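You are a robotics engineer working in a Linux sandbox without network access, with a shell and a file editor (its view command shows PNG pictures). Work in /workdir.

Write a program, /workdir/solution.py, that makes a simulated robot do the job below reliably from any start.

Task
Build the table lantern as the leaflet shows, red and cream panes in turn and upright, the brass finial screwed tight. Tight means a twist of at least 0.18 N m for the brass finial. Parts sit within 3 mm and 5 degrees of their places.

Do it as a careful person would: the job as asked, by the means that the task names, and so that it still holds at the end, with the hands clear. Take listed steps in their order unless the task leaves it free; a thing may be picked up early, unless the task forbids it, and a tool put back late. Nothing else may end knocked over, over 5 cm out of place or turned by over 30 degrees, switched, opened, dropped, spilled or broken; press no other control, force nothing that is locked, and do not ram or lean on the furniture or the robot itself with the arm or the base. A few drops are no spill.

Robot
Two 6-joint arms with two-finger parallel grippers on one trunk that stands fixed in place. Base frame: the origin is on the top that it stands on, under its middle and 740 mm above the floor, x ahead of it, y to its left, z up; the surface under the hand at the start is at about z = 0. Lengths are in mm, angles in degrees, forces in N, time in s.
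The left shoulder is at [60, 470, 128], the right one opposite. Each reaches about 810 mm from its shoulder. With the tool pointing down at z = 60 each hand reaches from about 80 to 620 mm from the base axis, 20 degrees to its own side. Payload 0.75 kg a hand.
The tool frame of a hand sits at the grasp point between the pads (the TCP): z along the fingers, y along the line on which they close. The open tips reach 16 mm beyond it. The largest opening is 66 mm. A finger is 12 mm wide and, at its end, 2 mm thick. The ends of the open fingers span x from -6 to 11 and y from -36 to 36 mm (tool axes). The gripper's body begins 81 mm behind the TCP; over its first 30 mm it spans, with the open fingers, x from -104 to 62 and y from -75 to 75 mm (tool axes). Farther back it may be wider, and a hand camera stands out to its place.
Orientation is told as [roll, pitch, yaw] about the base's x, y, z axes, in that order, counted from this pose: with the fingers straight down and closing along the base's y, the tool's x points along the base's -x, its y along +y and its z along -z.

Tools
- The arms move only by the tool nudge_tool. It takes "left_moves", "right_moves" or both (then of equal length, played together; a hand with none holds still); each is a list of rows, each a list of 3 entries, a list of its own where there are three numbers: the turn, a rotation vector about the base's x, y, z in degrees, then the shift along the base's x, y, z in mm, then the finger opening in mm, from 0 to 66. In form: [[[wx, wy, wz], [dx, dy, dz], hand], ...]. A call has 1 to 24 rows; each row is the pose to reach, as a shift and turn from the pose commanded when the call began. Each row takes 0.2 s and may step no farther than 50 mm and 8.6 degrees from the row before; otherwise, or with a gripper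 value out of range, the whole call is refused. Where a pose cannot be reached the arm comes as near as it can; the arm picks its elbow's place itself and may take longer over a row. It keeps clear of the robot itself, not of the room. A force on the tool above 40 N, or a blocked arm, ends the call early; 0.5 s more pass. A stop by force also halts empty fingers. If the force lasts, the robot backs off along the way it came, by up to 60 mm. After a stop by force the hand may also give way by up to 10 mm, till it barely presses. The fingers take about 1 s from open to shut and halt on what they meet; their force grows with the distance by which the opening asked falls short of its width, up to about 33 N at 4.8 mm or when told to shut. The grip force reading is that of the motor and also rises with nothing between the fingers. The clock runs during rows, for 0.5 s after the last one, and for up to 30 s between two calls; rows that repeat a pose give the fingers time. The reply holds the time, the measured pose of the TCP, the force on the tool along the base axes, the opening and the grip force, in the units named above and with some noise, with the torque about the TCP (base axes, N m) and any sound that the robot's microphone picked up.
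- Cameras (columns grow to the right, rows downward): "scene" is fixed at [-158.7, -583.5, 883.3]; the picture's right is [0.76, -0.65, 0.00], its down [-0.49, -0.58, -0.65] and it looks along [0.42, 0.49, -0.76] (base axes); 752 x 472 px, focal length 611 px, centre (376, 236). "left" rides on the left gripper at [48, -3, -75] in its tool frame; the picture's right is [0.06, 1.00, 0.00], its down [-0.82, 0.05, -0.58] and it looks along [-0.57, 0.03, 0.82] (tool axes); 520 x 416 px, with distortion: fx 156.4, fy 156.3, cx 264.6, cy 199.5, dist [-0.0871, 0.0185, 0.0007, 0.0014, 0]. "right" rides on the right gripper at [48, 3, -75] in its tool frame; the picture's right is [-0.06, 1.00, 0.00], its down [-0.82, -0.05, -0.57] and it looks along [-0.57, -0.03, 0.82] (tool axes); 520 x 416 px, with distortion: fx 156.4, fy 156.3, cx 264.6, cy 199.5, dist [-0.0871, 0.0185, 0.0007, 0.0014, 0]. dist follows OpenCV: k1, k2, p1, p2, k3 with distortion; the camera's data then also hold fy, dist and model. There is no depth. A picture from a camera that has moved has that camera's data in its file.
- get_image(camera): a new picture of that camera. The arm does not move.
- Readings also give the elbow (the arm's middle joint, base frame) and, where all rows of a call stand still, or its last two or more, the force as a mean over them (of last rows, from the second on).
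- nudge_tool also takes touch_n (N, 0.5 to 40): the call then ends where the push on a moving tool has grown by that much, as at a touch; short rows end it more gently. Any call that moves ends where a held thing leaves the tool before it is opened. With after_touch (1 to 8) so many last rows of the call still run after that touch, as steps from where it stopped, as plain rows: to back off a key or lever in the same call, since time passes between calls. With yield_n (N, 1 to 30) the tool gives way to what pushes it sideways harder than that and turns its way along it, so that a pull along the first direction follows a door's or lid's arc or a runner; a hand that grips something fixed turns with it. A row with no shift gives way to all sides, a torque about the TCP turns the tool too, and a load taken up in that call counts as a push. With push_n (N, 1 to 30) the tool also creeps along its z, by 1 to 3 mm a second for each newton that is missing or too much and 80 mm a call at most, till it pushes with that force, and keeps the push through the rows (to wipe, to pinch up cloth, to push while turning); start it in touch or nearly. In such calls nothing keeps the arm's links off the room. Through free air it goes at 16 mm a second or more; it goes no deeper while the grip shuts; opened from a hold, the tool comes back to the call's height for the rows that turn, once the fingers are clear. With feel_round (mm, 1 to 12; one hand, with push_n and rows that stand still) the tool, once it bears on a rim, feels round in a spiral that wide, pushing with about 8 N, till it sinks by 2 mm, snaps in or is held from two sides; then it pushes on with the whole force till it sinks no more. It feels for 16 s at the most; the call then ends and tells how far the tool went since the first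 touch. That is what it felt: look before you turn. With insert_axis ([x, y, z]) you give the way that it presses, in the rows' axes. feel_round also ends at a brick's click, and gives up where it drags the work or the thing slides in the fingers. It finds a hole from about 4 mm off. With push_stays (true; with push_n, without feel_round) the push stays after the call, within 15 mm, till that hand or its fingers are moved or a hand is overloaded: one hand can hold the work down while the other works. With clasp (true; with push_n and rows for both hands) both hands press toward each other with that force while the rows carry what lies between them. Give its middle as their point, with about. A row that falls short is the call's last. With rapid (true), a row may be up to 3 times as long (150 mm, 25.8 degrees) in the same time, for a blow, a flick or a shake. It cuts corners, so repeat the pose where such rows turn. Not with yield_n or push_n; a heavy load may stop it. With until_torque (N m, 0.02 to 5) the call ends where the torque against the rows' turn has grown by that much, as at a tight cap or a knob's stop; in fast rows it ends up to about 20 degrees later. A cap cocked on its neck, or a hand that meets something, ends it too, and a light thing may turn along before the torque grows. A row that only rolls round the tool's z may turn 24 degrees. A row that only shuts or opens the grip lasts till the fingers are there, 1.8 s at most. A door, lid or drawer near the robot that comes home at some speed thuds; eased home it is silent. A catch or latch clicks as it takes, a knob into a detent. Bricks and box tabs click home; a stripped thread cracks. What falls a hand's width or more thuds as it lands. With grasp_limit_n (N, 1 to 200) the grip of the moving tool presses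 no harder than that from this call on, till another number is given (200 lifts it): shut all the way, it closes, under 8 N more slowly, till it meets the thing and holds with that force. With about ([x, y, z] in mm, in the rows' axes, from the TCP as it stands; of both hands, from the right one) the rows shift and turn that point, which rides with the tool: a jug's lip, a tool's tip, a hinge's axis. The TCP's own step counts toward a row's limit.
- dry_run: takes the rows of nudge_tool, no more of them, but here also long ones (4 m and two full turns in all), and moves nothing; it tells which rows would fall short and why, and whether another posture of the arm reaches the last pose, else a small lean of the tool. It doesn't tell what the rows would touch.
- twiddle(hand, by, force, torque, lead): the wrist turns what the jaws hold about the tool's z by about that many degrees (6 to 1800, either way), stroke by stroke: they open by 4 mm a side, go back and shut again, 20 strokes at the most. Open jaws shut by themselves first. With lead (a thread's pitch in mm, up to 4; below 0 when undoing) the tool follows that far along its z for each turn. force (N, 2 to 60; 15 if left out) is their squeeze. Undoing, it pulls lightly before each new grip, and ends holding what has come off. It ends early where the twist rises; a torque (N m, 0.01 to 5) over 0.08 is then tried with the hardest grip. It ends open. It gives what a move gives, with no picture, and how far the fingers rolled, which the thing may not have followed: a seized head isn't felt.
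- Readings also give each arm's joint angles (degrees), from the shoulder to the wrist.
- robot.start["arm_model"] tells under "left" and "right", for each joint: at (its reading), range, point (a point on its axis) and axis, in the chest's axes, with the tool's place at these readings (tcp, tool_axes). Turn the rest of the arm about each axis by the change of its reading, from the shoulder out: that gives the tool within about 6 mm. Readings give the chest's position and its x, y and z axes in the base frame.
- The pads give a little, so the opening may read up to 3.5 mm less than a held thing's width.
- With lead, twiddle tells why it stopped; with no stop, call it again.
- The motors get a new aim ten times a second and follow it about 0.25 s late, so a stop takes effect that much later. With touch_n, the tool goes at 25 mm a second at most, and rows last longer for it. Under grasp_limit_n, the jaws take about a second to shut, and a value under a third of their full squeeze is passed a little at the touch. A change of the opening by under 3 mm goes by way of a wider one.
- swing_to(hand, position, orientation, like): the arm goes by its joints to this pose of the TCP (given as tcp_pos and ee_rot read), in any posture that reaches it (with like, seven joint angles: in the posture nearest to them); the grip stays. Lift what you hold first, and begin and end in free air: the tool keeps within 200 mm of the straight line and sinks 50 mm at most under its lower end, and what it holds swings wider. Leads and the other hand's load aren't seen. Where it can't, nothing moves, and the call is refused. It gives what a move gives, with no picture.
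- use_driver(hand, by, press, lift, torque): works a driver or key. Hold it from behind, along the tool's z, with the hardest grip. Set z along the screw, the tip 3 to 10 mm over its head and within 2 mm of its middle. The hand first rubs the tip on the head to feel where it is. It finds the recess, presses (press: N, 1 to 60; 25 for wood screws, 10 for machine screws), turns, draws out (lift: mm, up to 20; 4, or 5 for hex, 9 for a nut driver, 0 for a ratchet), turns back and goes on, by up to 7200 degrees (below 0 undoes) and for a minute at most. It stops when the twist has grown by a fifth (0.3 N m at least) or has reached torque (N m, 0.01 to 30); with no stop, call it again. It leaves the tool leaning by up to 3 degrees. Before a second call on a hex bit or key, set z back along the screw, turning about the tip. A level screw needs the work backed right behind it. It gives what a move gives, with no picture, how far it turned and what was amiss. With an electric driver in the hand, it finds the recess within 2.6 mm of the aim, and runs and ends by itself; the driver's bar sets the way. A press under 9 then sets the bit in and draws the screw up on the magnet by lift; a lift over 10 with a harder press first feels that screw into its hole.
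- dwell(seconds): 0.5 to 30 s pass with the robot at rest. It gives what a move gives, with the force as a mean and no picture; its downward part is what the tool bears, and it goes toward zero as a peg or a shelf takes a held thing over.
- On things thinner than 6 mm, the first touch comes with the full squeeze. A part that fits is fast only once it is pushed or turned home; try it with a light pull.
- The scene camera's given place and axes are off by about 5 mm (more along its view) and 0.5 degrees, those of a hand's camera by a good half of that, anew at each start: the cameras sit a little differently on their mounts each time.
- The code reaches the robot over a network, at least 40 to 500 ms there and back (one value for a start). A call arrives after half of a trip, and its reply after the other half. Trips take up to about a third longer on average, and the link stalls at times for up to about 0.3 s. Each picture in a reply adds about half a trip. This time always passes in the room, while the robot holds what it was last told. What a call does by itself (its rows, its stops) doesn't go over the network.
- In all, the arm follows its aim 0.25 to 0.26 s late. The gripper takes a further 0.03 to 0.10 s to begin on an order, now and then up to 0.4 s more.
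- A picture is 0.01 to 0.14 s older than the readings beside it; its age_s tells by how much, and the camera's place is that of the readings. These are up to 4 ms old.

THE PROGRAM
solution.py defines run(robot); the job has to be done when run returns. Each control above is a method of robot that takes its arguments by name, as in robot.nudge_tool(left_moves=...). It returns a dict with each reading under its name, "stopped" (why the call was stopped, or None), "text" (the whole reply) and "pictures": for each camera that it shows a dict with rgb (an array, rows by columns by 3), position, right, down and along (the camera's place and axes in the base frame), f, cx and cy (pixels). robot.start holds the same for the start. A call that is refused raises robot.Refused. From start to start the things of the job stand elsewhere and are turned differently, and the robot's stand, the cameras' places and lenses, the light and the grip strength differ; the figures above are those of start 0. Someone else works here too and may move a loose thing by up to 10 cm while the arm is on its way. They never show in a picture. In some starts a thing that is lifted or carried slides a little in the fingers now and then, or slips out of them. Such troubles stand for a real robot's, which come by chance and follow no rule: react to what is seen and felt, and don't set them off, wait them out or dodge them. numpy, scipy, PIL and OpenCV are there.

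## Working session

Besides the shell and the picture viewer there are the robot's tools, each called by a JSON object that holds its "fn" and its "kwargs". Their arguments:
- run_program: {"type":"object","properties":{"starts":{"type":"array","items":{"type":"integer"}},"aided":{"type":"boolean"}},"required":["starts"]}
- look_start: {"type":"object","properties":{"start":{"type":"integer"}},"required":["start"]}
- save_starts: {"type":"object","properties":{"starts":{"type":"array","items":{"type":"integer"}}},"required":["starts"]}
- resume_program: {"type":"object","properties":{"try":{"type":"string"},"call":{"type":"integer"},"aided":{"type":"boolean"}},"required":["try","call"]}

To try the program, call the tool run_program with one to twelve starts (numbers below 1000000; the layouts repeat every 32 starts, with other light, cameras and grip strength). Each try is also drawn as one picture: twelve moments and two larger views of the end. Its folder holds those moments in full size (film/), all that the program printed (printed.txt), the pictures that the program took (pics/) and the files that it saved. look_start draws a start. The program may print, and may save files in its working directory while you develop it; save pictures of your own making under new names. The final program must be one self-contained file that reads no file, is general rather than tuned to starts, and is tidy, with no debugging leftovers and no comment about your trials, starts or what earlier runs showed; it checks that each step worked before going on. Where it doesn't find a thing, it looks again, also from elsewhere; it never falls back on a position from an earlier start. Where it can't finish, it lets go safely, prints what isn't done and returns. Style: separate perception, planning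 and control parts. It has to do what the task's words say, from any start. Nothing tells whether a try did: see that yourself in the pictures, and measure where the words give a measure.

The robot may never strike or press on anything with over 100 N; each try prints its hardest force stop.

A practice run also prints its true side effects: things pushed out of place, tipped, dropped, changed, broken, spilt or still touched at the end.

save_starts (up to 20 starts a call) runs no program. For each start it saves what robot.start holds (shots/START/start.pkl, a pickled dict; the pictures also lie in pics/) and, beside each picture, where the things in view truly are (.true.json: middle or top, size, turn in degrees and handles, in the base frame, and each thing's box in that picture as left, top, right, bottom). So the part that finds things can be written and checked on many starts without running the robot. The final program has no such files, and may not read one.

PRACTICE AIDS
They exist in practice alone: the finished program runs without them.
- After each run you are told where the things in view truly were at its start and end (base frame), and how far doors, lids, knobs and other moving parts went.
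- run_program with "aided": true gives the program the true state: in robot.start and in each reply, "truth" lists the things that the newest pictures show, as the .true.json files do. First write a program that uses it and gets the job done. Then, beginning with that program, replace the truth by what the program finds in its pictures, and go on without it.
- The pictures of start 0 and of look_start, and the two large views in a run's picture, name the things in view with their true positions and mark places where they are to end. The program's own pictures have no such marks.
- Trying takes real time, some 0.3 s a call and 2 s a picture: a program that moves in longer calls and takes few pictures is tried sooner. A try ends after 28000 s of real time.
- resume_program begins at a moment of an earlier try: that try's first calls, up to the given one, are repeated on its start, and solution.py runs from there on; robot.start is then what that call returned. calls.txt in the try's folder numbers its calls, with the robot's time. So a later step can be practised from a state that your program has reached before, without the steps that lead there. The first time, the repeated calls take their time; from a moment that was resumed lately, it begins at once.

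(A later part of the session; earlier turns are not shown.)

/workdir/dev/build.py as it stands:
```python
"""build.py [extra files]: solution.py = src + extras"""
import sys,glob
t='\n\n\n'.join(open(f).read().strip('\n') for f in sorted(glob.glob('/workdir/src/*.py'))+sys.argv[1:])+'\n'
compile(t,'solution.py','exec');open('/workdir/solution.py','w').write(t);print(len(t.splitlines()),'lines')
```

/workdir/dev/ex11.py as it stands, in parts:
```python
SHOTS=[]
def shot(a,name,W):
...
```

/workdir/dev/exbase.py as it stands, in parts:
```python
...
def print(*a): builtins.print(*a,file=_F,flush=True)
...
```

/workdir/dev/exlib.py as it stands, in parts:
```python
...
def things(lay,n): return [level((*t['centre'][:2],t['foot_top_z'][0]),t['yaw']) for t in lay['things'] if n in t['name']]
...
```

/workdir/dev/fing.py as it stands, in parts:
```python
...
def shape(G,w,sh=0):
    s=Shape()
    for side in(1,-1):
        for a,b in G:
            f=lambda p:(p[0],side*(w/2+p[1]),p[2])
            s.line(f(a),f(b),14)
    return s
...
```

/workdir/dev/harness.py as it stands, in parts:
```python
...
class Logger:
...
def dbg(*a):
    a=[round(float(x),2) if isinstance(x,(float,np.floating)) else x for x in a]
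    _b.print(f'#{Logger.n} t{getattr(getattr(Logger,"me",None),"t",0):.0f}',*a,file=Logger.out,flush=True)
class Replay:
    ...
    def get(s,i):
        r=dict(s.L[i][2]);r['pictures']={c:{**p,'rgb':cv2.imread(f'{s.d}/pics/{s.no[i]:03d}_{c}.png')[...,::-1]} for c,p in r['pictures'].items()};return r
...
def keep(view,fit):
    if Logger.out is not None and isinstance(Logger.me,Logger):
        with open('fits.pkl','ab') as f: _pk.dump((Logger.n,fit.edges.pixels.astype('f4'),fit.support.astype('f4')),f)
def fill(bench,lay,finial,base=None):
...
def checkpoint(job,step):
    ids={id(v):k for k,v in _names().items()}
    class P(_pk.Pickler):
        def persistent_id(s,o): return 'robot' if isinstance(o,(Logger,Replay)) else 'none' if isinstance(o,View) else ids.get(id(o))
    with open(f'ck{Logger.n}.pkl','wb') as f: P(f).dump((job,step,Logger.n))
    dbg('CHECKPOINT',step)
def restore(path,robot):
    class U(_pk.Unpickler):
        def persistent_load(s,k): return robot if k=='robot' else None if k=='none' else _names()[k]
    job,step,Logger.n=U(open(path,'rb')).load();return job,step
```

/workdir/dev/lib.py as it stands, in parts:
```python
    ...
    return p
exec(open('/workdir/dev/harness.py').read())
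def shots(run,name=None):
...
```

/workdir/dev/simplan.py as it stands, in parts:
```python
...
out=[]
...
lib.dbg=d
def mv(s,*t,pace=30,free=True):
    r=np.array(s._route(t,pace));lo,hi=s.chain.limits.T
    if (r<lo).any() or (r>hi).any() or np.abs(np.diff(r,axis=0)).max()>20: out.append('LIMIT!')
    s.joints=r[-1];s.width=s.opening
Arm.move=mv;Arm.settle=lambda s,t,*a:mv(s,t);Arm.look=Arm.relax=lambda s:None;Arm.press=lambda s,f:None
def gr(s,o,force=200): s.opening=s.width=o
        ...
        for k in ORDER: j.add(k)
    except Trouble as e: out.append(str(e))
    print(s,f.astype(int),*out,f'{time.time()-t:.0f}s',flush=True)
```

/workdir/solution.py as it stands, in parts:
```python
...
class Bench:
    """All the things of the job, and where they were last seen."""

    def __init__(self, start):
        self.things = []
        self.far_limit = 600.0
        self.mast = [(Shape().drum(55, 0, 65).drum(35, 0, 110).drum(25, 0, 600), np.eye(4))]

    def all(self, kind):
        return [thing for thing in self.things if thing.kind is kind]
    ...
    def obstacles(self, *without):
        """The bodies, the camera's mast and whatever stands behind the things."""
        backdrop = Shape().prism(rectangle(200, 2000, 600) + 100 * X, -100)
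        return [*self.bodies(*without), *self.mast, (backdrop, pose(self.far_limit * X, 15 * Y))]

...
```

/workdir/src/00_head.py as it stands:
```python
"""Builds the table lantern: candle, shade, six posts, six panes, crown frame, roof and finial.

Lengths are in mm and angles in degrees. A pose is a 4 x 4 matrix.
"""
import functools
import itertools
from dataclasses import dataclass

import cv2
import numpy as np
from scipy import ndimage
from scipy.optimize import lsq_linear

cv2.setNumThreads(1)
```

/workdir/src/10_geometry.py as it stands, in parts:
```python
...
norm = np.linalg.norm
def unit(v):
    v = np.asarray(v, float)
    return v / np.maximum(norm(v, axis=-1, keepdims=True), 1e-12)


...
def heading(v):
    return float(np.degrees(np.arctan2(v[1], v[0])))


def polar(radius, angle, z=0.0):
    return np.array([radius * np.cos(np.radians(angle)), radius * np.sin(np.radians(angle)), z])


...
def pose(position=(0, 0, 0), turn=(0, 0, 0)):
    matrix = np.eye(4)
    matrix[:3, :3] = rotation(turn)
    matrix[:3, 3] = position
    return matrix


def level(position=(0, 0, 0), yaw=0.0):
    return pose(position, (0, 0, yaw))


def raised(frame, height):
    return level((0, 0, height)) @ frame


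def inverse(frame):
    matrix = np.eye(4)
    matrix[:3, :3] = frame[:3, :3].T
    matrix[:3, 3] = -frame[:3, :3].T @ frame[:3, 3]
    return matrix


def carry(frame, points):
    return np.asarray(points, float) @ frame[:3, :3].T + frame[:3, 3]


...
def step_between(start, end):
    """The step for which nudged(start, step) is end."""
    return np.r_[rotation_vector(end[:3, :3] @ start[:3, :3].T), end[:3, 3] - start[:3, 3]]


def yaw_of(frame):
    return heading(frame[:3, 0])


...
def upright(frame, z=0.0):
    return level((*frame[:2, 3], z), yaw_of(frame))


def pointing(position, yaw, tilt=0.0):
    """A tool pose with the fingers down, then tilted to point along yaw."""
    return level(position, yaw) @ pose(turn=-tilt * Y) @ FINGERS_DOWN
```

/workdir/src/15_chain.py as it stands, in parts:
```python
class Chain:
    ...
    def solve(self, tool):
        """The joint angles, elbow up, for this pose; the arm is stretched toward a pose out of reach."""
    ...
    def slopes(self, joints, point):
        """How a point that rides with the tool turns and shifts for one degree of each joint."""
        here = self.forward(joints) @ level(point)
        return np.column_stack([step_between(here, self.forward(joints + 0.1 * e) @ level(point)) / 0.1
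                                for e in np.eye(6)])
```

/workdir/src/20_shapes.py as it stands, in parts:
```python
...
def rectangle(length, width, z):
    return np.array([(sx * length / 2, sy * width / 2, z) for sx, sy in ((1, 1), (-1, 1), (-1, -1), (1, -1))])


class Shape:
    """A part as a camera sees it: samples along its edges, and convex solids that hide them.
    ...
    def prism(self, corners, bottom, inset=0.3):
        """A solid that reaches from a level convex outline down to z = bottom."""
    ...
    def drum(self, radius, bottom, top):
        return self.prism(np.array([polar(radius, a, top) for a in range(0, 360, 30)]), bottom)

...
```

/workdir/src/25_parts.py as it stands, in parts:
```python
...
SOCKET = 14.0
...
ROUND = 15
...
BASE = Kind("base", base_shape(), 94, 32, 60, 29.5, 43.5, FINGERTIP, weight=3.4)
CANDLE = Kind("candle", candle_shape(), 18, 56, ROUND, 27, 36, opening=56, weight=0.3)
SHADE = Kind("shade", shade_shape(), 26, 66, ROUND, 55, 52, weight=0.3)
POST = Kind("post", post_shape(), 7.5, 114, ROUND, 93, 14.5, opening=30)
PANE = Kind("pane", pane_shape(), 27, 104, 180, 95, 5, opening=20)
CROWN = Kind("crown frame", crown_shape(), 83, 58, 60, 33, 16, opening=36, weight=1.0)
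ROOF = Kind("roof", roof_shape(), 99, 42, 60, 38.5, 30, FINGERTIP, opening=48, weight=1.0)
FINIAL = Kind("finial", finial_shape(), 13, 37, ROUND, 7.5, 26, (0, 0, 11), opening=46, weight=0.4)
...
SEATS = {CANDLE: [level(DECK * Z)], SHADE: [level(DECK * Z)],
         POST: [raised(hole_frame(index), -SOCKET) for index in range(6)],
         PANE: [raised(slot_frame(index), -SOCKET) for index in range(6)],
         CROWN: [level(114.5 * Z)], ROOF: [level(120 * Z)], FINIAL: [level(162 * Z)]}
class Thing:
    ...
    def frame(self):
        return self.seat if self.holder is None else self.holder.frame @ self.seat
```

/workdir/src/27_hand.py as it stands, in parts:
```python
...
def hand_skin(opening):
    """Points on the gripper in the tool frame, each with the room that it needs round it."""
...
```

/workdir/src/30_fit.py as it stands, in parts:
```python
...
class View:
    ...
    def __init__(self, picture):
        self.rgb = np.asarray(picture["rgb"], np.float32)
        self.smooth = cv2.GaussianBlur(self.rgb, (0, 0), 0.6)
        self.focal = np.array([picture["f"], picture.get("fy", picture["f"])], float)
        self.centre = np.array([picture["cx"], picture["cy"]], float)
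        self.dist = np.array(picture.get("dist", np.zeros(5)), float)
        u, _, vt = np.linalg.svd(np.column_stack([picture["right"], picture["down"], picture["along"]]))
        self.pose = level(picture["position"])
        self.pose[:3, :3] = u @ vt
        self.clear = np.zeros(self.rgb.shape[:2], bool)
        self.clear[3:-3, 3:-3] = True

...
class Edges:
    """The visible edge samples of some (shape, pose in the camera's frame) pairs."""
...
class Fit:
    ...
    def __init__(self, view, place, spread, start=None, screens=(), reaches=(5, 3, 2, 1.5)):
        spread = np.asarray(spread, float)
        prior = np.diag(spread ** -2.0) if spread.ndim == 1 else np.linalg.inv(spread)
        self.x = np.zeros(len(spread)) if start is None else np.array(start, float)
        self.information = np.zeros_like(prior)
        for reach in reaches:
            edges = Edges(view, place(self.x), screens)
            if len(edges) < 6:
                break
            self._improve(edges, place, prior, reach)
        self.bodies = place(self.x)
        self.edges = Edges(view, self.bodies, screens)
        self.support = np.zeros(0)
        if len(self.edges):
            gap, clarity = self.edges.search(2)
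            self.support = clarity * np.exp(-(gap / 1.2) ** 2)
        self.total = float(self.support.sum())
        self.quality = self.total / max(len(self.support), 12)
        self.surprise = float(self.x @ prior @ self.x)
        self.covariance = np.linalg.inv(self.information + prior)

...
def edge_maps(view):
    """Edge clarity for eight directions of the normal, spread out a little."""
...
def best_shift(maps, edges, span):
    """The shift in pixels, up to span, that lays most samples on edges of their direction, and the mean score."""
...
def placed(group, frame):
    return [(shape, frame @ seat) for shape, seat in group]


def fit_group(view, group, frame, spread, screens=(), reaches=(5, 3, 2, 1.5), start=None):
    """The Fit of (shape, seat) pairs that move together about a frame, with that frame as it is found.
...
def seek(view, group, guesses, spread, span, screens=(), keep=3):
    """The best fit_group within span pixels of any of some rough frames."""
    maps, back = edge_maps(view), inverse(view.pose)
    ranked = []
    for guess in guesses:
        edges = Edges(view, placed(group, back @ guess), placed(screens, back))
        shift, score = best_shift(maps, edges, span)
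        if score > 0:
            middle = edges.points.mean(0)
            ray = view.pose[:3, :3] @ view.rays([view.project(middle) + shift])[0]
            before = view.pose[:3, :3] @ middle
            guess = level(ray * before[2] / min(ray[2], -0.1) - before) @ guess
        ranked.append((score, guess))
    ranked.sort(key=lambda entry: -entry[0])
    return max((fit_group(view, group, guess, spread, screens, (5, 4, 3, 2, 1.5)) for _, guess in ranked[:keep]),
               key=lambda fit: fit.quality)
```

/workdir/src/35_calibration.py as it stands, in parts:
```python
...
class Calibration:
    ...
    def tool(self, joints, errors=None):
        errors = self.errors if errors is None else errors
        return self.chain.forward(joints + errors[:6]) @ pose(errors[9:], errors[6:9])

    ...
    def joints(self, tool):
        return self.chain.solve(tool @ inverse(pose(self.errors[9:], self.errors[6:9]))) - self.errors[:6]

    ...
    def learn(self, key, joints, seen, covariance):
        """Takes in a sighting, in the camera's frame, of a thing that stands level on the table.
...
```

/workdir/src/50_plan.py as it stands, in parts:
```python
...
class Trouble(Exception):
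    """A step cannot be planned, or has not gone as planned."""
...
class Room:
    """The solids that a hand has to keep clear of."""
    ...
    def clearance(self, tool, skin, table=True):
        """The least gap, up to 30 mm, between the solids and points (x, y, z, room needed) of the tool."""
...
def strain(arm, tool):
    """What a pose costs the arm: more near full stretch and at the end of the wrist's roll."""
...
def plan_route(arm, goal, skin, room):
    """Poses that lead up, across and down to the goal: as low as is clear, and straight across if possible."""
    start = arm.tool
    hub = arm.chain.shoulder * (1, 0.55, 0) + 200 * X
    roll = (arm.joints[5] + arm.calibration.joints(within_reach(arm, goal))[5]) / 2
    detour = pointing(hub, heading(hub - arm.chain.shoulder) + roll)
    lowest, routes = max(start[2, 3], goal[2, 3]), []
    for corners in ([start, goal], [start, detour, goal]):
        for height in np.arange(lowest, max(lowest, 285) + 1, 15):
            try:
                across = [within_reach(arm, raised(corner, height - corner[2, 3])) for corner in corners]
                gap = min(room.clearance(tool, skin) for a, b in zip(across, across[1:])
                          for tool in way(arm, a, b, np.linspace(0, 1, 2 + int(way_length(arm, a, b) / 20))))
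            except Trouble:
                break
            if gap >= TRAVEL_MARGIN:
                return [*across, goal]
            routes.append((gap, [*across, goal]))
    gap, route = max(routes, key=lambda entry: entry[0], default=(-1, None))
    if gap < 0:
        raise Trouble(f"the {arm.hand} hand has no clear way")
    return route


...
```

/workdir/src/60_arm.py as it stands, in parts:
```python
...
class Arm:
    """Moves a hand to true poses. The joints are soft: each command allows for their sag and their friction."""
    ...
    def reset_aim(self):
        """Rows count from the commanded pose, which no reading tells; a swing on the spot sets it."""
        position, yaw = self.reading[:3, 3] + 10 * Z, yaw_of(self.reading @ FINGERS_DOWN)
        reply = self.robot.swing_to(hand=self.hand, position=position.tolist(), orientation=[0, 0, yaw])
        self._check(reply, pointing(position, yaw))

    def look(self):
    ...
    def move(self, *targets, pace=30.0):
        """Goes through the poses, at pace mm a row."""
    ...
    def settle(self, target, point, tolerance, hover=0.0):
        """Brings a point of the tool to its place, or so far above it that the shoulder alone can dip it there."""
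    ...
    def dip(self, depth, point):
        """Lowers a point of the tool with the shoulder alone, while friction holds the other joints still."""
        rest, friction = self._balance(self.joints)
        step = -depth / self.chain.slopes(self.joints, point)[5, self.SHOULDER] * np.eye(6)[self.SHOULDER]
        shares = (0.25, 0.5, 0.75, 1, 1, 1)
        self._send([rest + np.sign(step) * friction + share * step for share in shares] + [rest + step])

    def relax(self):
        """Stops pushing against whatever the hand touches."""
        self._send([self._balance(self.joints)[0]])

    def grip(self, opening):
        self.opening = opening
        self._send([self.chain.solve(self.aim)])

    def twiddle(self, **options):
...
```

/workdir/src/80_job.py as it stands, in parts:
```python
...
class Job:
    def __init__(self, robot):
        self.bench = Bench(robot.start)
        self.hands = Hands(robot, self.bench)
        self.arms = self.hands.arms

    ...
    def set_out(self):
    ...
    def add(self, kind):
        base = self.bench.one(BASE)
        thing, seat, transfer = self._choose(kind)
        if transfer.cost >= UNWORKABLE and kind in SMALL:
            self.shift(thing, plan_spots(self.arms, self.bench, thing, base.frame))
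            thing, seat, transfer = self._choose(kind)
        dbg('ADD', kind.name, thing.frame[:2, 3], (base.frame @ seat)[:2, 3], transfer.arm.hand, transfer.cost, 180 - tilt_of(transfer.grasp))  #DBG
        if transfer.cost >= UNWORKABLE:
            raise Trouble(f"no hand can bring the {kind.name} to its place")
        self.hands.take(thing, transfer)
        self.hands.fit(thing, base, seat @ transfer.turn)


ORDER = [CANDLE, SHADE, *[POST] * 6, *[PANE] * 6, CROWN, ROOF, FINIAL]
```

View /workdir/v/a.png

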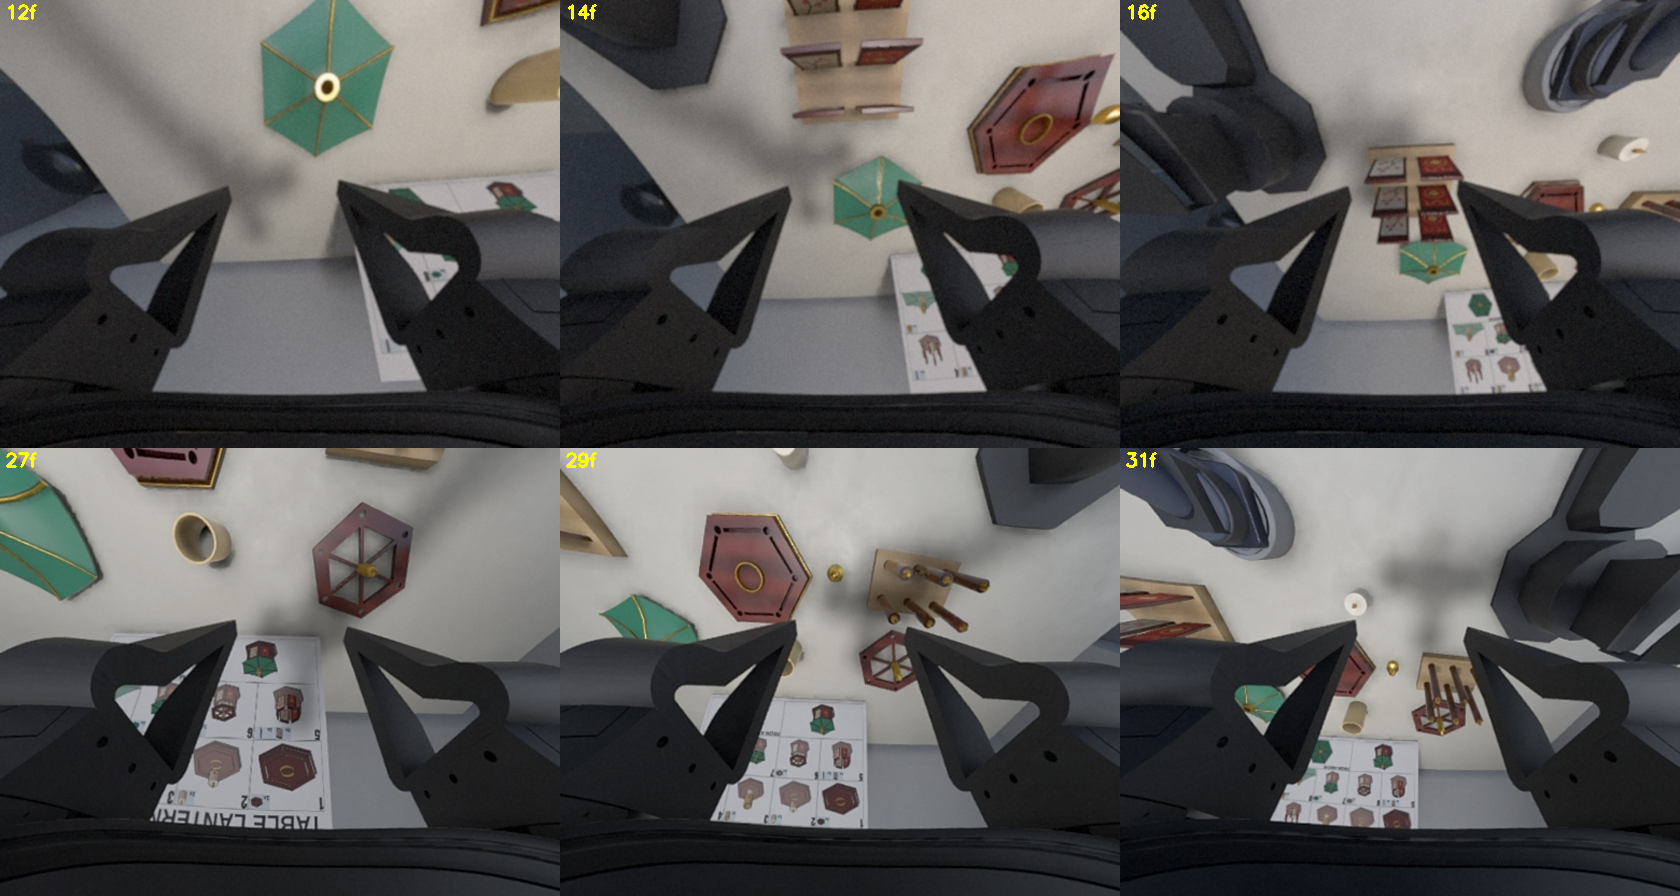

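```bash
cd /workdir && cat > src/45_bench.py <<'E'
# ======================================================================================
# Perception: keeping track of the things
# ======================================================================================

STANDING_SPREAD = np.array([0.3, 0.3, 3, 4, 4, 0.8])
MEMBER_SPREAD = np.array([1, 1, 1, 1, 1, 0.6])
HELD_SPREAD = np.array([0.5, 1.2, 1.0, 1.0, 0.4, 1.2])
PLAIN = 0.3  # The least quality of a fit that counts as seeing the thing.


def spin_free(kind, spread):
    """The spread, without a turn about the axis for a round thing."""
    return spread * (1, 1, 0.01 if kind.period == ROUND else 1, 1, 1, 1)


class Bench:
    """All the things of the job, and where they were last seen."""

    def __init__(self):
        self.things = []
        self.far_limit = 600.0
        self.mast = [(Shape().drum(55, 0, 55).drum(38, 0, 100), np.eye(4)),
                     (Shape().drum(25, 0, 600), pose(60 * Z, -15 * Y))]

    def all(self, kind):
        return [thing for thing in self.things if thing.kind is kind]

    def one(self, kind):
        return next(iter(self.all(kind)), None)

    def held_by(self, holder):
        return [thing for thing in self.things if thing.holder is holder]

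    def loose(self):
        return self.held_by(None)

    def bodies(self, *without):
        return [(thing.kind.shape, thing.frame) for thing in self.things if thing not in without]

    def obstacles(self, *without):
        """The bodies, the camera's mast and whatever stands behind the things."""
        backdrop = Shape().prism(rectangle(200, 2000, 600) + 100 * X, -100)
        return [*self.bodies(*without), *self.mast, (backdrop, pose(self.far_limit * X, 15 * Y))]

    def track(self, view, thing, span=8):
        """Follows a thing that stands on the table or sits in another from where it was; tells if it is seen."""
        root = thing.holder or thing
        members = self.held_by(root)
        group = [(root.kind.shape, np.eye(4))] + [(member.kind.shape, member.seat) for member in members]
        spread = spin_free(root.kind, STANDING_SPREAD)
        fit = seek(view, group, [upright(root.frame)], spread, span, self.bodies(root, *members))
        dbg('track', root.kind.name, fit.quality, len(fit.support), step_between(root.frame, fit.frame)); keep(view, fit)  #DBG
        if fit.quality < PLAIN:
            return False
        root.seat = fit.frame
        if members:
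            spread = STANDING_SPREAD / (2, 2, 8, 8, 8, 2) if thing is root else spin_free(thing.kind, MEMBER_SPREAD)
            fit = fit_group(view, [(thing.kind.shape, np.eye(4))], thing.frame, spread, self.bodies(thing), (3, 2, 1.5))
            dbg('  own', thing.kind.name, fit.quality, len(fit.support), fit.x); keep(view, fit)  #DBG
            if fit.quality < PLAIN:
                return thing is root
            thing.seat = fit.frame if thing is root else inverse(root.frame) @ fit.frame
        return True

    def track_held(self, view, thing):
        """Measures how a thing sits in the fingers, where it may have slid or swung; tells if it is seen there."""
        pad, back = thing.holder.frame @ level(thing.kind.pad), inverse(view.pose)
        group, screens = [(thing.kind.shape, inverse(pad) @ thing.frame)], self.bodies(thing)
        slipped = [pad @ pose(slide * Z, swing * Y) for slide in range(-12, 16, 3) for swing in range(-9, 10, 3)]
        slipped.sort(key=lambda frame: -best_shift(edge_maps(view), Edges(view, placed(group, back @ frame)), 0)[1])
        trials = [(0, pad, HELD_SPREAD / 4), (0.03, pad, HELD_SPREAD)]
        trials += [(0.12, frame, HELD_SPREAD) for frame in slipped[:2]]
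        fits = [(fit_group(view, group, frame, spread, screens, (3, 2, 1.5)), doubt) for doubt, frame, spread in trials]
        fit = max(fits, key=lambda entry: entry[0].quality - entry[1])[0]
        dbg('held', thing.kind.name, np.array([f.quality for f, _ in fits]), len(fit.support), step_between(np.eye(4), inverse(pad) @ fit.frame)); keep(view, fit)  #DBG
        if fit.quality < PLAIN:
            return False
        thing.seat = inverse(thing.holder.frame) @ fit.frame @ group[0][1]
        return True
E
cat > src/70_hands.py <<'E'
# ======================================================================================
# Control: taking and placing
# ======================================================================================

# How far above its seat a part first meets what guides it there.
ENTRY = {CANDLE: 8, SHADE: 8, POST: SOCKET, PANE: SOCKET, CROWN: 9.5, ROOF: 7.5, FINIAL: 10.5}
# Where a part is tried, beside the place that the pictures tell, until it goes in.
TAPS = [np.zeros(3), *(polar(radius, angle) for radius, angles in ((1.2, (0, 180, 90, 270)), (0, (0,)),
        (2.3, (0, 180, 45, 225, 135, 315, 90, 270))) for angle in angles)]


class Missing(Trouble):
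    """A thing is not where it was."""

    def __init__(self, thing, where):
        super().__init__(f"the {thing.kind.name} is not {where}")
        self.thing = thing


class Hands:
    """Both arms. One works at a time, while the other waits at its own side."""

    def __init__(self, robot, bench):
        self.bench = bench
        self.arms = [Arm(robot, hand) for hand in ("left", "right")]
        self.parked = set()

    def _go(self, arm, goal):
        held = self.bench.held_by(arm)
        skins = [np.pad(carry(thing.seat, thing.kind.shape.skin), ((0, 0), (0, 1))) for thing in held]
        skin = np.vstack([hand_skin(round(max(arm.width, arm.opening))), *skins])
        arm.move(*plan_route(arm, goal, skin, Room(self.bench.obstacles(*held))))
        dbg('went', arm.hand, goal[:3, 3], step_between(goal, arm.tool))  #DBG

    def park(self, arm):
        if arm not in self.parked:
            self._go(arm, pointing(arm.chain.shoulder * (1, 0.95, 0) + (240, 0, 240), 0))
            self.parked.add(arm)

    def travel(self, arm, goal):
        for other in self.arms:
            if other is not arm:
                self.park(other)
        self.parked.discard(arm)
        self._go(arm, goal)

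    def _see(self, arm, thing):
        if not self.bench.track(arm.look(), thing):
            raise Missing(thing, "where it was")

    def _watch(self, arm, thing, anchor=None):
        view = arm.look()
        if arm.width < max(thing.kind.grip_width - 6, 2):
            raise Missing(thing, "in the fingers")
        self.bench.track_held(view, thing)
        if anchor and not self.bench.track(view, anchor):
            dbg('ANCHOR UNSEEN')  #DBG

    def take(self, thing, transfer):
        arm, kind = transfer.arm, thing.kind

        def above(height):
            return raised(thing.frame @ transfer.grasp, height)

        clear = kind.height - kind.grip_height + 25
        arm.opening = kind.opening
        self.travel(arm, above(clear))
        self._see(arm, thing)
        arm.move(above(clear - 5), above(3 if kind.pad[2] > 8 else 0), pace=12)
        self._see(arm, thing)
        arm.settle(above(0), kind.pad, 0.9)
        drift = step_between(np.eye(4), inverse(arm.tool) @ above(0))
        arm.grip(0)
        dbg('GRASP', kind.name, drift, 'width', arm.width)  #DBG
        thing.holder, thing.seat = arm, pose(drift[3:] * (1, 0, 1), drift[1] * Y) @ inverse(transfer.grasp)
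        arm.load = kind.weight
        goal = raised(arm.tool, 30)
        arm.move(goal, pace=6)
        dbg('LIFT', kind.name, arm.hand, step_between(goal, arm.tool), arm.calibration.joints(goal) - arm.joints, arm.chain.slopes(arm.joints, 20 * Z)[5])  #DBG
        self._watch(arm, thing)

    def _let_go(self, arm, thing, holder, seat):
        arm.load = 0.0
        arm.relax()
        arm.grip(thing.kind.opening)
        thing.holder, thing.seat = holder, seat
        arm.move(raised(arm.tool, thing.kind.height - thing.kind.grip_height + 25), pace=12)

    def stand(self, thing, spot):
        arm = thing.holder
        self.travel(arm, raised(spot, 20) @ inverse(thing.seat))
        self._watch(arm, thing)
        arm.move(raised(spot, 4) @ inverse(thing.seat), pace=6)
        for _ in range(3):
            arm.dip(thing.frame[2, 3] + 3, thing.seat[:3, 3])
            dbg('stood', step_between(spot, thing.frame))  #DBG
            if thing.frame[2, 3] < 1.5:
                break
        self._let_go(arm, thing, None, upright(thing.frame))
        self._see(arm, thing)

    def fit(self, thing, anchor, seat):
        """Brings the held thing to a seat, which is given in the frame of the anchor."""
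        arm, kind, entry = thing.holder, thing.kind, ENTRY[thing.kind]

        def above(height, aside=(0, 0, 0)):
            return raised(level(aside) @ anchor.frame @ seat, height) @ inverse(thing.seat)

        def offset():
            return step_between(anchor.frame @ seat, thing.frame)

        clear, aside = {SHADE: 72, ROOF: 65}.get(kind, entry + 18), np.zeros(3)
        if kind is PANE:
            inward = unit(anchor.frame[:3, 3] - (anchor.frame @ seat)[:3, 3]) * (1, 1, 0)
            aside = min((18 * inward, -22 * inward),
                        key=lambda aside: strain(arm, above(clear + 30, aside)) + aside @ inward / 100)
        self.travel(arm, above(clear, aside))
        self._watch(arm, thing, anchor)
        arm.move(above(clear - 3, aside), above(entry + 7), above(entry + 3), pace=8)
        self._watch(arm, thing, anchor)
        for tap in carry(level(yaw=yaw_of(arm.tool)), TAPS):
            arm.settle(above(entry, tap), thing.seat[:3, 3], 0.55, hover=2.5)
            before = offset()  #DBG
            arm.dip(offset()[5] - entry + 5, thing.seat[:3, 3])
            after = offset()  #DBG
            self._watch(arm, thing, anchor)
            dbg('TAP', kind.name, tap[:2], before[3:], after[3:], offset()); truth(thing)  #DBG
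            if offset()[5] < entry - 2.3 or kind is FINIAL:
                break
            arm.dip(offset()[5] - entry - 2.5, thing.seat[:3, 3])
        else:
            raise Trouble(f"the {kind.name} does not go into its place")
        arm.move(above(-3, offset()[3:] * (1, 1, 0)), pace=3)
        self._watch(arm, thing, anchor)
        dbg('SEATED', kind.name, offset()); truth(thing)  #DBG
        if kind is FINIAL:
            checkpoint(JOB[0], 99)  #DBG
            arm.relax()
            r = arm.twiddle(by=1800, lead=2, torque=0.25)
            dbg('twiddle', offset(), r['text'])  #DBG
        base = anchor.holder or anchor
        self._let_go(arm, thing, base, inverse(base.frame) @ anchor.frame @ seat)
        self.bench.track(arm.look(), thing)
        dbg('LEFT', kind.name, offset()); truth(thing)  #DBG
E
python - <<'E'
import re
def sub(f,a,b,n=1):
    t=open(f).read();assert t.count(a)>=1,(f,a);open(f,'w').write(t.replace(a,b) if n==0 else t.replace(a,b,n))
sub('src/00_head.py','from scipy import ndimage\nfrom scipy.optimize import lsq_linear\n','')
sub('src/30_fit.py','''        self.rgb = np.asarray(picture["rgb"], np.float32)
        self.smooth = cv2.GaussianBlur(self.rgb, (0, 0), 0.6)''','''        self.rgb = picture["rgb"]  #DBG
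        self.smooth = cv2.GaussianBlur(np.asarray(picture["rgb"], np.float32), (0, 0), 0.6)''')
sub('src/30_fit.py','np.zeros(self.rgb.shape[:2], bool)','np.zeros(self.smooth.shape[:2], bool)')
sub('src/30_fit.py','max(len(self.support), 12)','max(len(self.support), 24)')
sub('src/30_fit.py','''    return max((fit_group(view, group, guess, spread, screens, (5, 4, 3, 2, 1.5)) for _, guess in ranked[:keep]),
''','''    starts = [guesses[0]] + [guess for _, guess in ranked[:keep]]
    return max((fit_group(view, group, guess, spread, screens, (5, 4, 3, 2, 1.5)) for guess in starts),
''')
sub('src/50_plan.py','''default=(-1, None))
    if gap < 0:''','''default=(-np.inf, None))
    if gap < min(0, room.clearance(start, skin), room.clearance(goal, skin)):''')
sub('src/80_job.py','Bench(robot.start)','Bench()')
sub('src/80_job.py','''        self.hands.fit(thing, base, seat @ transfer.turn)''','''        anchor = self.bench.one({ROOF: CROWN, FINIAL: ROOF}.get(kind, BASE))
        below = np.eye(4) if anchor is base else SEATS[anchor.kind][0] @ level(yaw=60 * round(yaw_of(anchor.seat) / 60))
        self.hands.fit(thing, anchor, inverse(below) @ seat @ transfer.turn)''')
t=open('dev/harness.py').read()
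t=t[:t.index('SHOTS=[]')]+'''JOB=[None]
def note_view(view):
    if isinstance(Logger.me,Logger):
        with open('views.pkl','ab') as f: _pk.dump((Logger.n,view.pose,np.packbits(view.clear),[(t.kind.name,t.frame,getattr(t.holder,'hand',None)) for t in JOB[0].bench.things]),f)
def truth(thing):
    c=carry(thing.frame,thing.kind.height/2*Z);T=[t for t in Logger.last.get('truth') or [] if thing.kind.name in t['name']]
    if T: t=min(T,key=lambda t:norm(t['centre']-c));dbg('  TRUE',t['centre'],t['foot_top_z'],'tilt',t['tilt'],'yaw',t['yaw'],'mine',c,yaw_of(thing.frame))
'''
open('dev/harness.py','w').write(t)
sub('dev/simplan.py','def mv(s,*t,pace=30,free=True):','def mv(s,*t,pace=30):')
sub('dev/simplan.py','Arm.settle=lambda s,t,*a:mv(s,t)','Arm.settle=lambda s,t,*a,**k:mv(s,t);Arm.dip=lambda s,d,p:mv(s,raised(s.tool,-d));lib.truth=lib.checkpoint=Bench.track=lambda *a:None')
open('dev/ed.py','w').write('''def sub(f,a,b,n=1):
    f='/workdir/'+f if '/' in f else __import__('glob').glob(f'/workdir/src/{f}*')[0]
    t=open(f).read();assert t.count(a)>=1,(f,a);open(f,'w').write(t.replace(a,b) if n==0 else t.replace(a,b,n))
''')
E
(python dev/simplan.py 0 16 0 > /tmp/a.txt 2>&1 & python dev/simplan.py 16 32 0 > /tmp/b.txt 2>&1; wait); cat /tmp/a.txt /tmp/b.txt | sed -E 's/ (po|pa)[LR]0//g' | cut -c1-170
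```

```text
Traceback (most recent call last):
  File "/workdir/dev/simplan.py", line 25, in <module>
    j.set_out()
    ~~~~~~~~~^^
  File "/workdir/src/80_job.py", line 33, in set_out
    self.shift(thing, plan_spots(self.arms, self.bench, thing, site))
    ~~~~~~~~~~^^^^^^^^^^^^^^^^^^^^^^^^^^^^^^^^^^^^^^^^^^^^^^^^^^^^^^^
  File "/workdir/src/80_job.py", line 24, in shift
    return self.hands.stand(thing, spot @ transfer.turn)
           ~~~~~~~~~~~~~~~~^^^^^^^^^^^^^^^^^^^^^^^^^^^^^
  File "/workdir/src/70_hands.py", line 95, in stand
    arm.dip(thing.frame[2, 3] + 3, thing.seat[:3, 3])
    ~~~~~~~^^^^^^^^^^^^^^^^^^^^^^^^^^^^^^^^^^^^^^^^^^
  File "/workdir/src/60_arm.py", line 131, in dip
    self._send([rest + np.sign(step) * friction + share * step for share in shares] + [rest + step])
    ~~~~~~~~~~^^^^^^^^^^^^^^^^^^^^^^^^^^^^^^^^^^^^^^^^^^^^^^^^^^^^^^^^^^^^^^^^^^^^^^^^^^^^^^^^^^^^^^
  File "/workdir/src/60_arm.py", line 69, in _send
    self._check(self.robot.nudge_tool(**{self.hand + "_moves": rows}, **options), chunk[-1])
                ^^^^^^^^^^^^^^^^^^^^^
AttributeError: type object 'R' has no attribute 'nudge_tool'
Traceback (most recent call last):
  File "/workdir/dev/simplan.py", line 25, in <module>
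    j.set_out()
    ~~~~~~~~~^^
  File "/workdir/src/80_job.py", line 33, in set_out
    self.shift(thing, plan_spots(self.arms, self.bench, thing, site))
    ~~~~~~~~~~^^^^^^^^^^^^^^^^^^^^^^^^^^^^^^^^^^^^^^^^^^^^^^^^^^^^^^^
  File "/workdir/src/80_job.py", line 24, in shift
    return self.hands.stand(thing, spot @ transfer.turn)
           ~~~~~~~~~~~~~~~~^^^^^^^^^^^^^^^^^^^^^^^^^^^^^
  File "/workdir/src/70_hands.py", line 95, in stand
    arm.dip(thing.frame[2, 3] + 3, thing.seat[:3, 3])
    ~~~~~~~^^^^^^^^^^^^^^^^^^^^^^^^^^^^^^^^^^^^^^^^^^
  File "/workdir/src/60_arm.py", line 131, in dip
    self._send([rest + np.sign(step) * friction + share * step for share in shares] + [rest + step])
    ~~~~~~~~~~^^^^^^^^^^^^^^^^^^^^^^^^^^^^^^^^^^^^^^^^^^^^^^^^^^^^^^^^^^^^^^^^^^^^^^^^^^^^^^^^^^^^^^
  File "/workdir/src/60_arm.py", line 69, in _send
    self._check(self.robot.nudge_tool(**{self.hand + "_moves": rows}, **options), chunk[-1])
                ^^^^^^^^^^^^^^^^^^^^^
AttributeError: type object 'R' has no attribute 'nudge_tool'Traceback (most recent call last):
  File "<stdin>", line 22, in <module>
ValueError: substring not found
```

```bash
cd /workdir && cat > dev/ed.py <<'E'
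def sub(f,a,b,n=1):
    f='/workdir/'+f if '/' in f else __import__('glob').glob(f'/workdir/src/{f}*')[0]
    t=open(f).read();assert t.count(a)>=1,(f,a);open(f,'w').write(t.replace(a,b) if n==0 else t.replace(a,b,n))
E
cat >> dev/harness.py <<'E'
JOB=[None]
def note_view(view):
    if isinstance(Logger.me,Logger):
        with open('views.pkl','ab') as f: _pk.dump((Logger.n,view.pose,np.packbits(view.clear),[(t.kind.name,t.frame,getattr(t.holder,'hand',None)) for t in JOB[0].bench.things]),f)
def truth(thing):
    c=carry(thing.frame,thing.kind.height/2*Z);T=[t for t in Logger.last.get('truth') or [] if thing.kind.name in t['name']]
    if T: t=min(T,key=lambda t:norm(t['centre']-c));dbg('  TRUE',t['centre'],t['foot_top_z'],'tilt',t['tilt'],'yaw',t['yaw'],'mine',c,yaw_of(thing.frame))
E
cd dev && python - <<'E'
from ed import sub
sub('dev/simplan.py','def mv(s,*t,pace=30,free=True):','def mv(s,*t,pace=30):')
sub('dev/simplan.py','Arm.settle=lambda s,t,*a:mv(s,t)','Arm.settle=lambda s,t,*a,**k:mv(s,t);Arm.dip=lambda s,d,p:mv(s,raised(s.tool,-d));lib.truth=lib.checkpoint=Bench.track=lambda *a:None')
E
cd ..; (python dev/simplan.py 0 16 0 > /tmp/a.txt 2>&1 & python dev/simplan.py 16 32 0 > /tmp/b.txt 2>&1; wait); cat /tmp/a.txt /tmp/b.txt | sed -E 's/ (po|pa)[LR]0//g' | cut -c1-170
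```

```text
0 [298 -95] >fiR0[ 280 -300] >baL0[220 -20] caL15 shR0 poL10 poL10 crL10 roR0 fiR0 ok 8s
1 [ -26 -315] >baL0[190  10] caL0 shR0 poL10 paR10 paR10 crL0 roR10 fiR0 ok 9s
2 [313 304] >shL0[ 60 200] >baL10[200   0] caL20 shL0 poL10 poL10 paR10 paR10 crL0 roR20 fiL0 ok 9s
3 [272 483] >baR0[210 -10] caL20 shR20 poL10 poL10 paR10 paR10 crL0 roR0 fiL0 ok 10s
4 [ 427 -327] >baL0[210 -10] caL0 shL0 poL10 poL10 paR10 paR10 crL0 roR0 fiR0 ok 10s
5 [120  37] >fiR0[  40 -180] >baR0[210 -20] caL0 shR0 poL10 poL10 crL0 roR0 fiR0 ok 8s
6 [ -32 -221] >baL0[210 -10] caR10 shR0 poL10 poL10 paR10 paR10 crL0 roR0 fiR0 ok 8s
7 [314 233] >baL0[210 -10] caL20 shL20 poL10 poL10 paR10 paR10 crL0 roR0 fiL0 ok 8s
8 [279   3] >fiL0[ 40 220] >baL0[200  80] caL0 shL0 paL10 paR10 paR10 paL10 paL20 crL10 roR20 fiL0 ok 8s
9 [490 523] >baL0[210  10] caL0 shR0 poL10 poL10 paR10 paR10 crL0 roR10 fiL0 ok 8s
10 [320 235] >baL0[210  20] caL0 shR0 poL10 paR10 paR10 paL20 crL0 roR10 fiL0 ok 10s
11 [ 24 297] >baL0[240 -10] caL0 shL0 poL10 poL10 paR10 crL10 roR0 fiL0 ok 8s
12 [ 83 212] >caR10[ 400 -280] >baL0[210  30] caR0 shL0 poL10 paR10 paR10 paL20 crL0 roR10 fiL0 ok 9s
13 [  0 174] >baL0[210  40] caL0 shR0 paR10 paL10 paR10 crL0 roR10 fiL0 ok 9s
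14 [120 254] >baL0[260  60] caL0 shL10 paR10 paR10 paL10 paL20 crL0 roR20 fiL0 ok 10s
15 [257 476] >baL0[200 -10] caL0 shR0 poL10 poL10 paR10 paR10 crL0 roR0 fiL0 ok 8s
16 [277 -95] >fiR0[ 320 -340] >baL0[210 -20] caL0 shL0 poL10 poL10 crL10 roR0 fiR0 ok 8s
17 [ -29 -315] >baR0[210 -20] caL0 shR0 the right hand has no clear way 1s
18 [249 483] >baL0[180 120] caL0 shL0 paL10 paR10 paL10 crL0 roR20 fiL0 ok 8s
19 [ 382 -327] >baL0[210   0] caL10 shR0 poL10 poL10 paR10 crL0 roR0 fiR0 ok 9s
20 [468 141] >baL0[210 -10] caL0 shR30 poL10 poL10 paR10 paR10 crL0 roR0 fiL0 ok 8s
21 [119  37] >fiL0[ 40 220] >baL0[210   0] caL10 shR10 poL10 poL10 paR10 crL0 roR0 fiL0 ok 10s
22 [ -35 -221] >baL0[210 -20] caL0 shL0 poL10 poL10 crL10 roR0 fiR0 ok 12s
23 [553 523] >shR0[ 440 -300] >baL0[210 -10] caL0 shR0 poL10 poL10 paR10 paR10 crL0 roR10 fiL0 ok 8s
24 [319 235] >caR0[  40 -200] >baL0[210 -20] caR0 shL20 poL10 poL10 crL10 roR0 fiL0 ok 7s
25 [ 16 297] caL0 shR0 poL10 poL10 paR10 paR10 crL0 roR0 fiL0 ok 10s
26 [237 443] >baL0[220 -10] caL0 shR20 poL10 poL10 paR10 paR10 crL0 roR0 fiL0 ok 16s
27 [297 -36] >baL0[150 110] caL0 shR10 paL10 paR10 paR10 paL10 crL0 roR20 fiL0 ok 8s
28 [ 80 212] >shL0[340 300] >baL0[200 -10] caL10 shL0 poL10 poL10 paR10 paR10 crL0 roR0 fiL0 ok 8s
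29 [ 364 -279] >baL0[190   0] caL0 shL0 poL10 poL10 paR10 paR10 crL0 roR0 fiR0 ok 8s
30 [  86 -284] >baL0[210   0] caL0 shL0 poL10 poL10 paR10 crL0 roR0 fiR0 ok 8s
31 [ -2 174] >baL0[220   0] caL0 shR0 poL10 poL10 paR10 paR10 crL0 roR0 fiL0 ok 8s
```

```bash
cd /workdir && cat > dev/t.py <<'E'
import sys;sys.argv=['',17,18,0]
src=open('/workdir/dev/simplan.py').read().replace("except Trouble as e: out.append(str(e))","""except Trouble as e:
        tb=e.__traceback__
        while tb.tb_next: tb=tb.tb_next
        L=tb.tb_frame.f_locals;print(L['start'],L['goal'],[(round(g),len(r),r[0][2,3].round()) for g,r in L['routes']],j.bench.far_limit,[(t.kind.name,t.frame[:2,3]) for t in j.bench.loose()])
        for b in j.bench.obstacles(): print([round(Room([b]).clearance(t,L['skin'])) for t in L['routes'][0][1]],end='')""")
exec(src)
E
python dev/t.py
```

```text
[[  -1.      0.     -0.    300.1 ]
 [  -0.      1.     -0.   -446.69]
 [   0.     -0.     -1.    240.  ]
 [   0.      0.      0.      1.  ]] [[   0.87   -0.48    0.    -69.5 ]
 [  -0.48   -0.87    0.   -133.06]
 [   0.      0.     -1.     97.  ]
 [   0.      0.      0.      1.  ]] [(-2, 3, np.float64(240.0)), (-4, 3, np.float64(255.0)), (-5, 3, np.float64(270.0)), (-7, 3, np.float64(285.0)), (-8, 4, np.float64(240.0)), (-8, 4, np.float64(255.0)), (-10, 4, np.float64(270.0)), (-11, 4, np.float64(285.0))] 450.0 [('base', array([210., -20.])), ('shade', array([ -66., -135.])), ('crown frame', array([362., 227.])), ('roof', array([ 380., -203.])), ('finial', array([ 300., -380.])), ('post rack', array([137.04, 277.37])), ('pane rack', array([ 192.98, -223.68]))]
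[30, 30, 30][30, 30, 30][30, 30, 16][30, 30, 30][30, 30, 30][30, 30, 30][30, 30, 30][30, 30, 30][30, 30, 30][30, 30, 30][30, 30, 30][30, 30, 30][30, 30, 30][30, 30, 30][30, 30, 30][30, 30, 30][30, 30, 30][30, 30, 30][30, 30, 30][30, 30, 30][30, 30, 30][30, 4, 22][30, 30, 30]17 [268 -95] >fiR15[ 300 -380] >baR0[210 -20] caL0 shR0 2s
```

```bash
cd /workdir/dev && python - <<'E'
from ed import sub
sub('50_','''    lowest, routes = max(start[2, 3], goal[2, 3]), []
    for corners in ([start, goal], [start, detour, goal]):
        for height in np.arange(lowest, max(lowest, 285) + 1, 15):
''','''    (low, high), routes = sorted((start[2, 3], goal[2, 3])), []
    for corners in ([start, goal], [start, detour, goal]):
        for height in np.r_[high, np.arange(high + 15, 286, 15), np.arange(high - 20, low, -20)]:
''')
sub('50_','''            except Trouble:
                break
            if gap >=''','''            except Trouble:
                continue
            if gap >=''')
E
cat > ex13.py <<'E'
def main(robot):
    if 'arm_model' not in robot.start or robot.start['time_s']>1:
        job,step=restore(open('/workdir/dev/resume.txt').read().strip(),robot);JOB[0]=job
    else:
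        JOB[0]=job=Job(robot);step=0
        c=[t for t in robot.start['truth'] if t['name']=='green roof'][0]['centre']
        lay=[l for l in _pk.load(open('/workdir/dev/lay.pkl','rb')).values() if any(t['centre']==c for t in l['things'])][0]
        fill(job.bench,lay,(0,0));base=job.bench.one(BASE);S=[]
        for a in job.arms: a.reset_aim()
        for a in job.arms:
            for x,y in((250,50),(400,130),(270,240),(110,200),(290,430),(400,380))[::int(a.side)]:
                job.hands.travel(a,pointing((x,a.side*y,250),-90*a.side));a.look();S.append((Logger.n,a.hand,a.joints))
                for t in Logger.last.get('truth',[]):
                    if 'finial' in t['name']: job.bench.one(FINIAL).seat=level((*t['centre'][:2],0))
        dbg('finial',job.bench.one(FINIAL).seat[:2,3]);_pk.dump(S,open('survey.pkl','wb'))
        for a in job.arms[::-1]:
            W=base.frame;h=heading(W[:3,3]-a.chain.shoulder);c=W[:3,3]*(1,1,0)
            for dy,z,t in[(0,150,10),(-70,140,0),(70,140,0)]:
                job.hands.travel(a,pointing(c+polar(15,h+dy,z)-polar(15,h),h+dy,t));v=a.look()
                f=seek(v,[(BASE.shape,np.eye(4))],[W@level(yaw=y) for y in(0,-6,6)],(5,5,5,15,15,15),30);T=inverse(v.pose)@f.frame
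                if f.quality>.5: a.calibration.learn(0,a.joints,T,f.covariance);W=upright(a.tool@a.calibration.mount@T)
                dbg('cal',f.quality,W[:3,3])
            a.W=W
        job.hands.park(a);robot.get_image(camera='scene')
        A=np.array([s*np.cross(Z,a.W[:3,3]-a.chain.shoulder)[:2]*np.pi/180 for a,s in zip(job.arms,(1,-1))]).T
        x=np.linalg.solve(A.T@A+np.eye(2)*3,A.T@(job.arms[0].W-job.arms[1].W)[:2,3]);dbg('waists',x)
        for a,d in zip(job.arms,x): a.calibration.errors[0]+=d
        base.seat=level((*(-A[:,0]*x[0]),0))@W
        checkpoint(job,0)
    for i in range(step,len(ORDER)+1):
        job.add(ORDER[i-1]) if i else job.set_out()
        checkpoint(job,i+1)
    for a in job.arms: job.hands.park(a)
def run(robot):
    robot=Logger(robot)
    try: main(robot)
    except Exception as e: dbg(_tb.format_exc());print('experiment ended early',e)
E
cd ..; python dev/simplan.py 17 18 0; python dev/build.py dev/harness.py dev/ex13.py
```

```text
17 [268 -95] >fiR15[ 300 -380] >baR0[210 -20] caL0 shR0 the right hand has no clear way 3s
1464 lines
```

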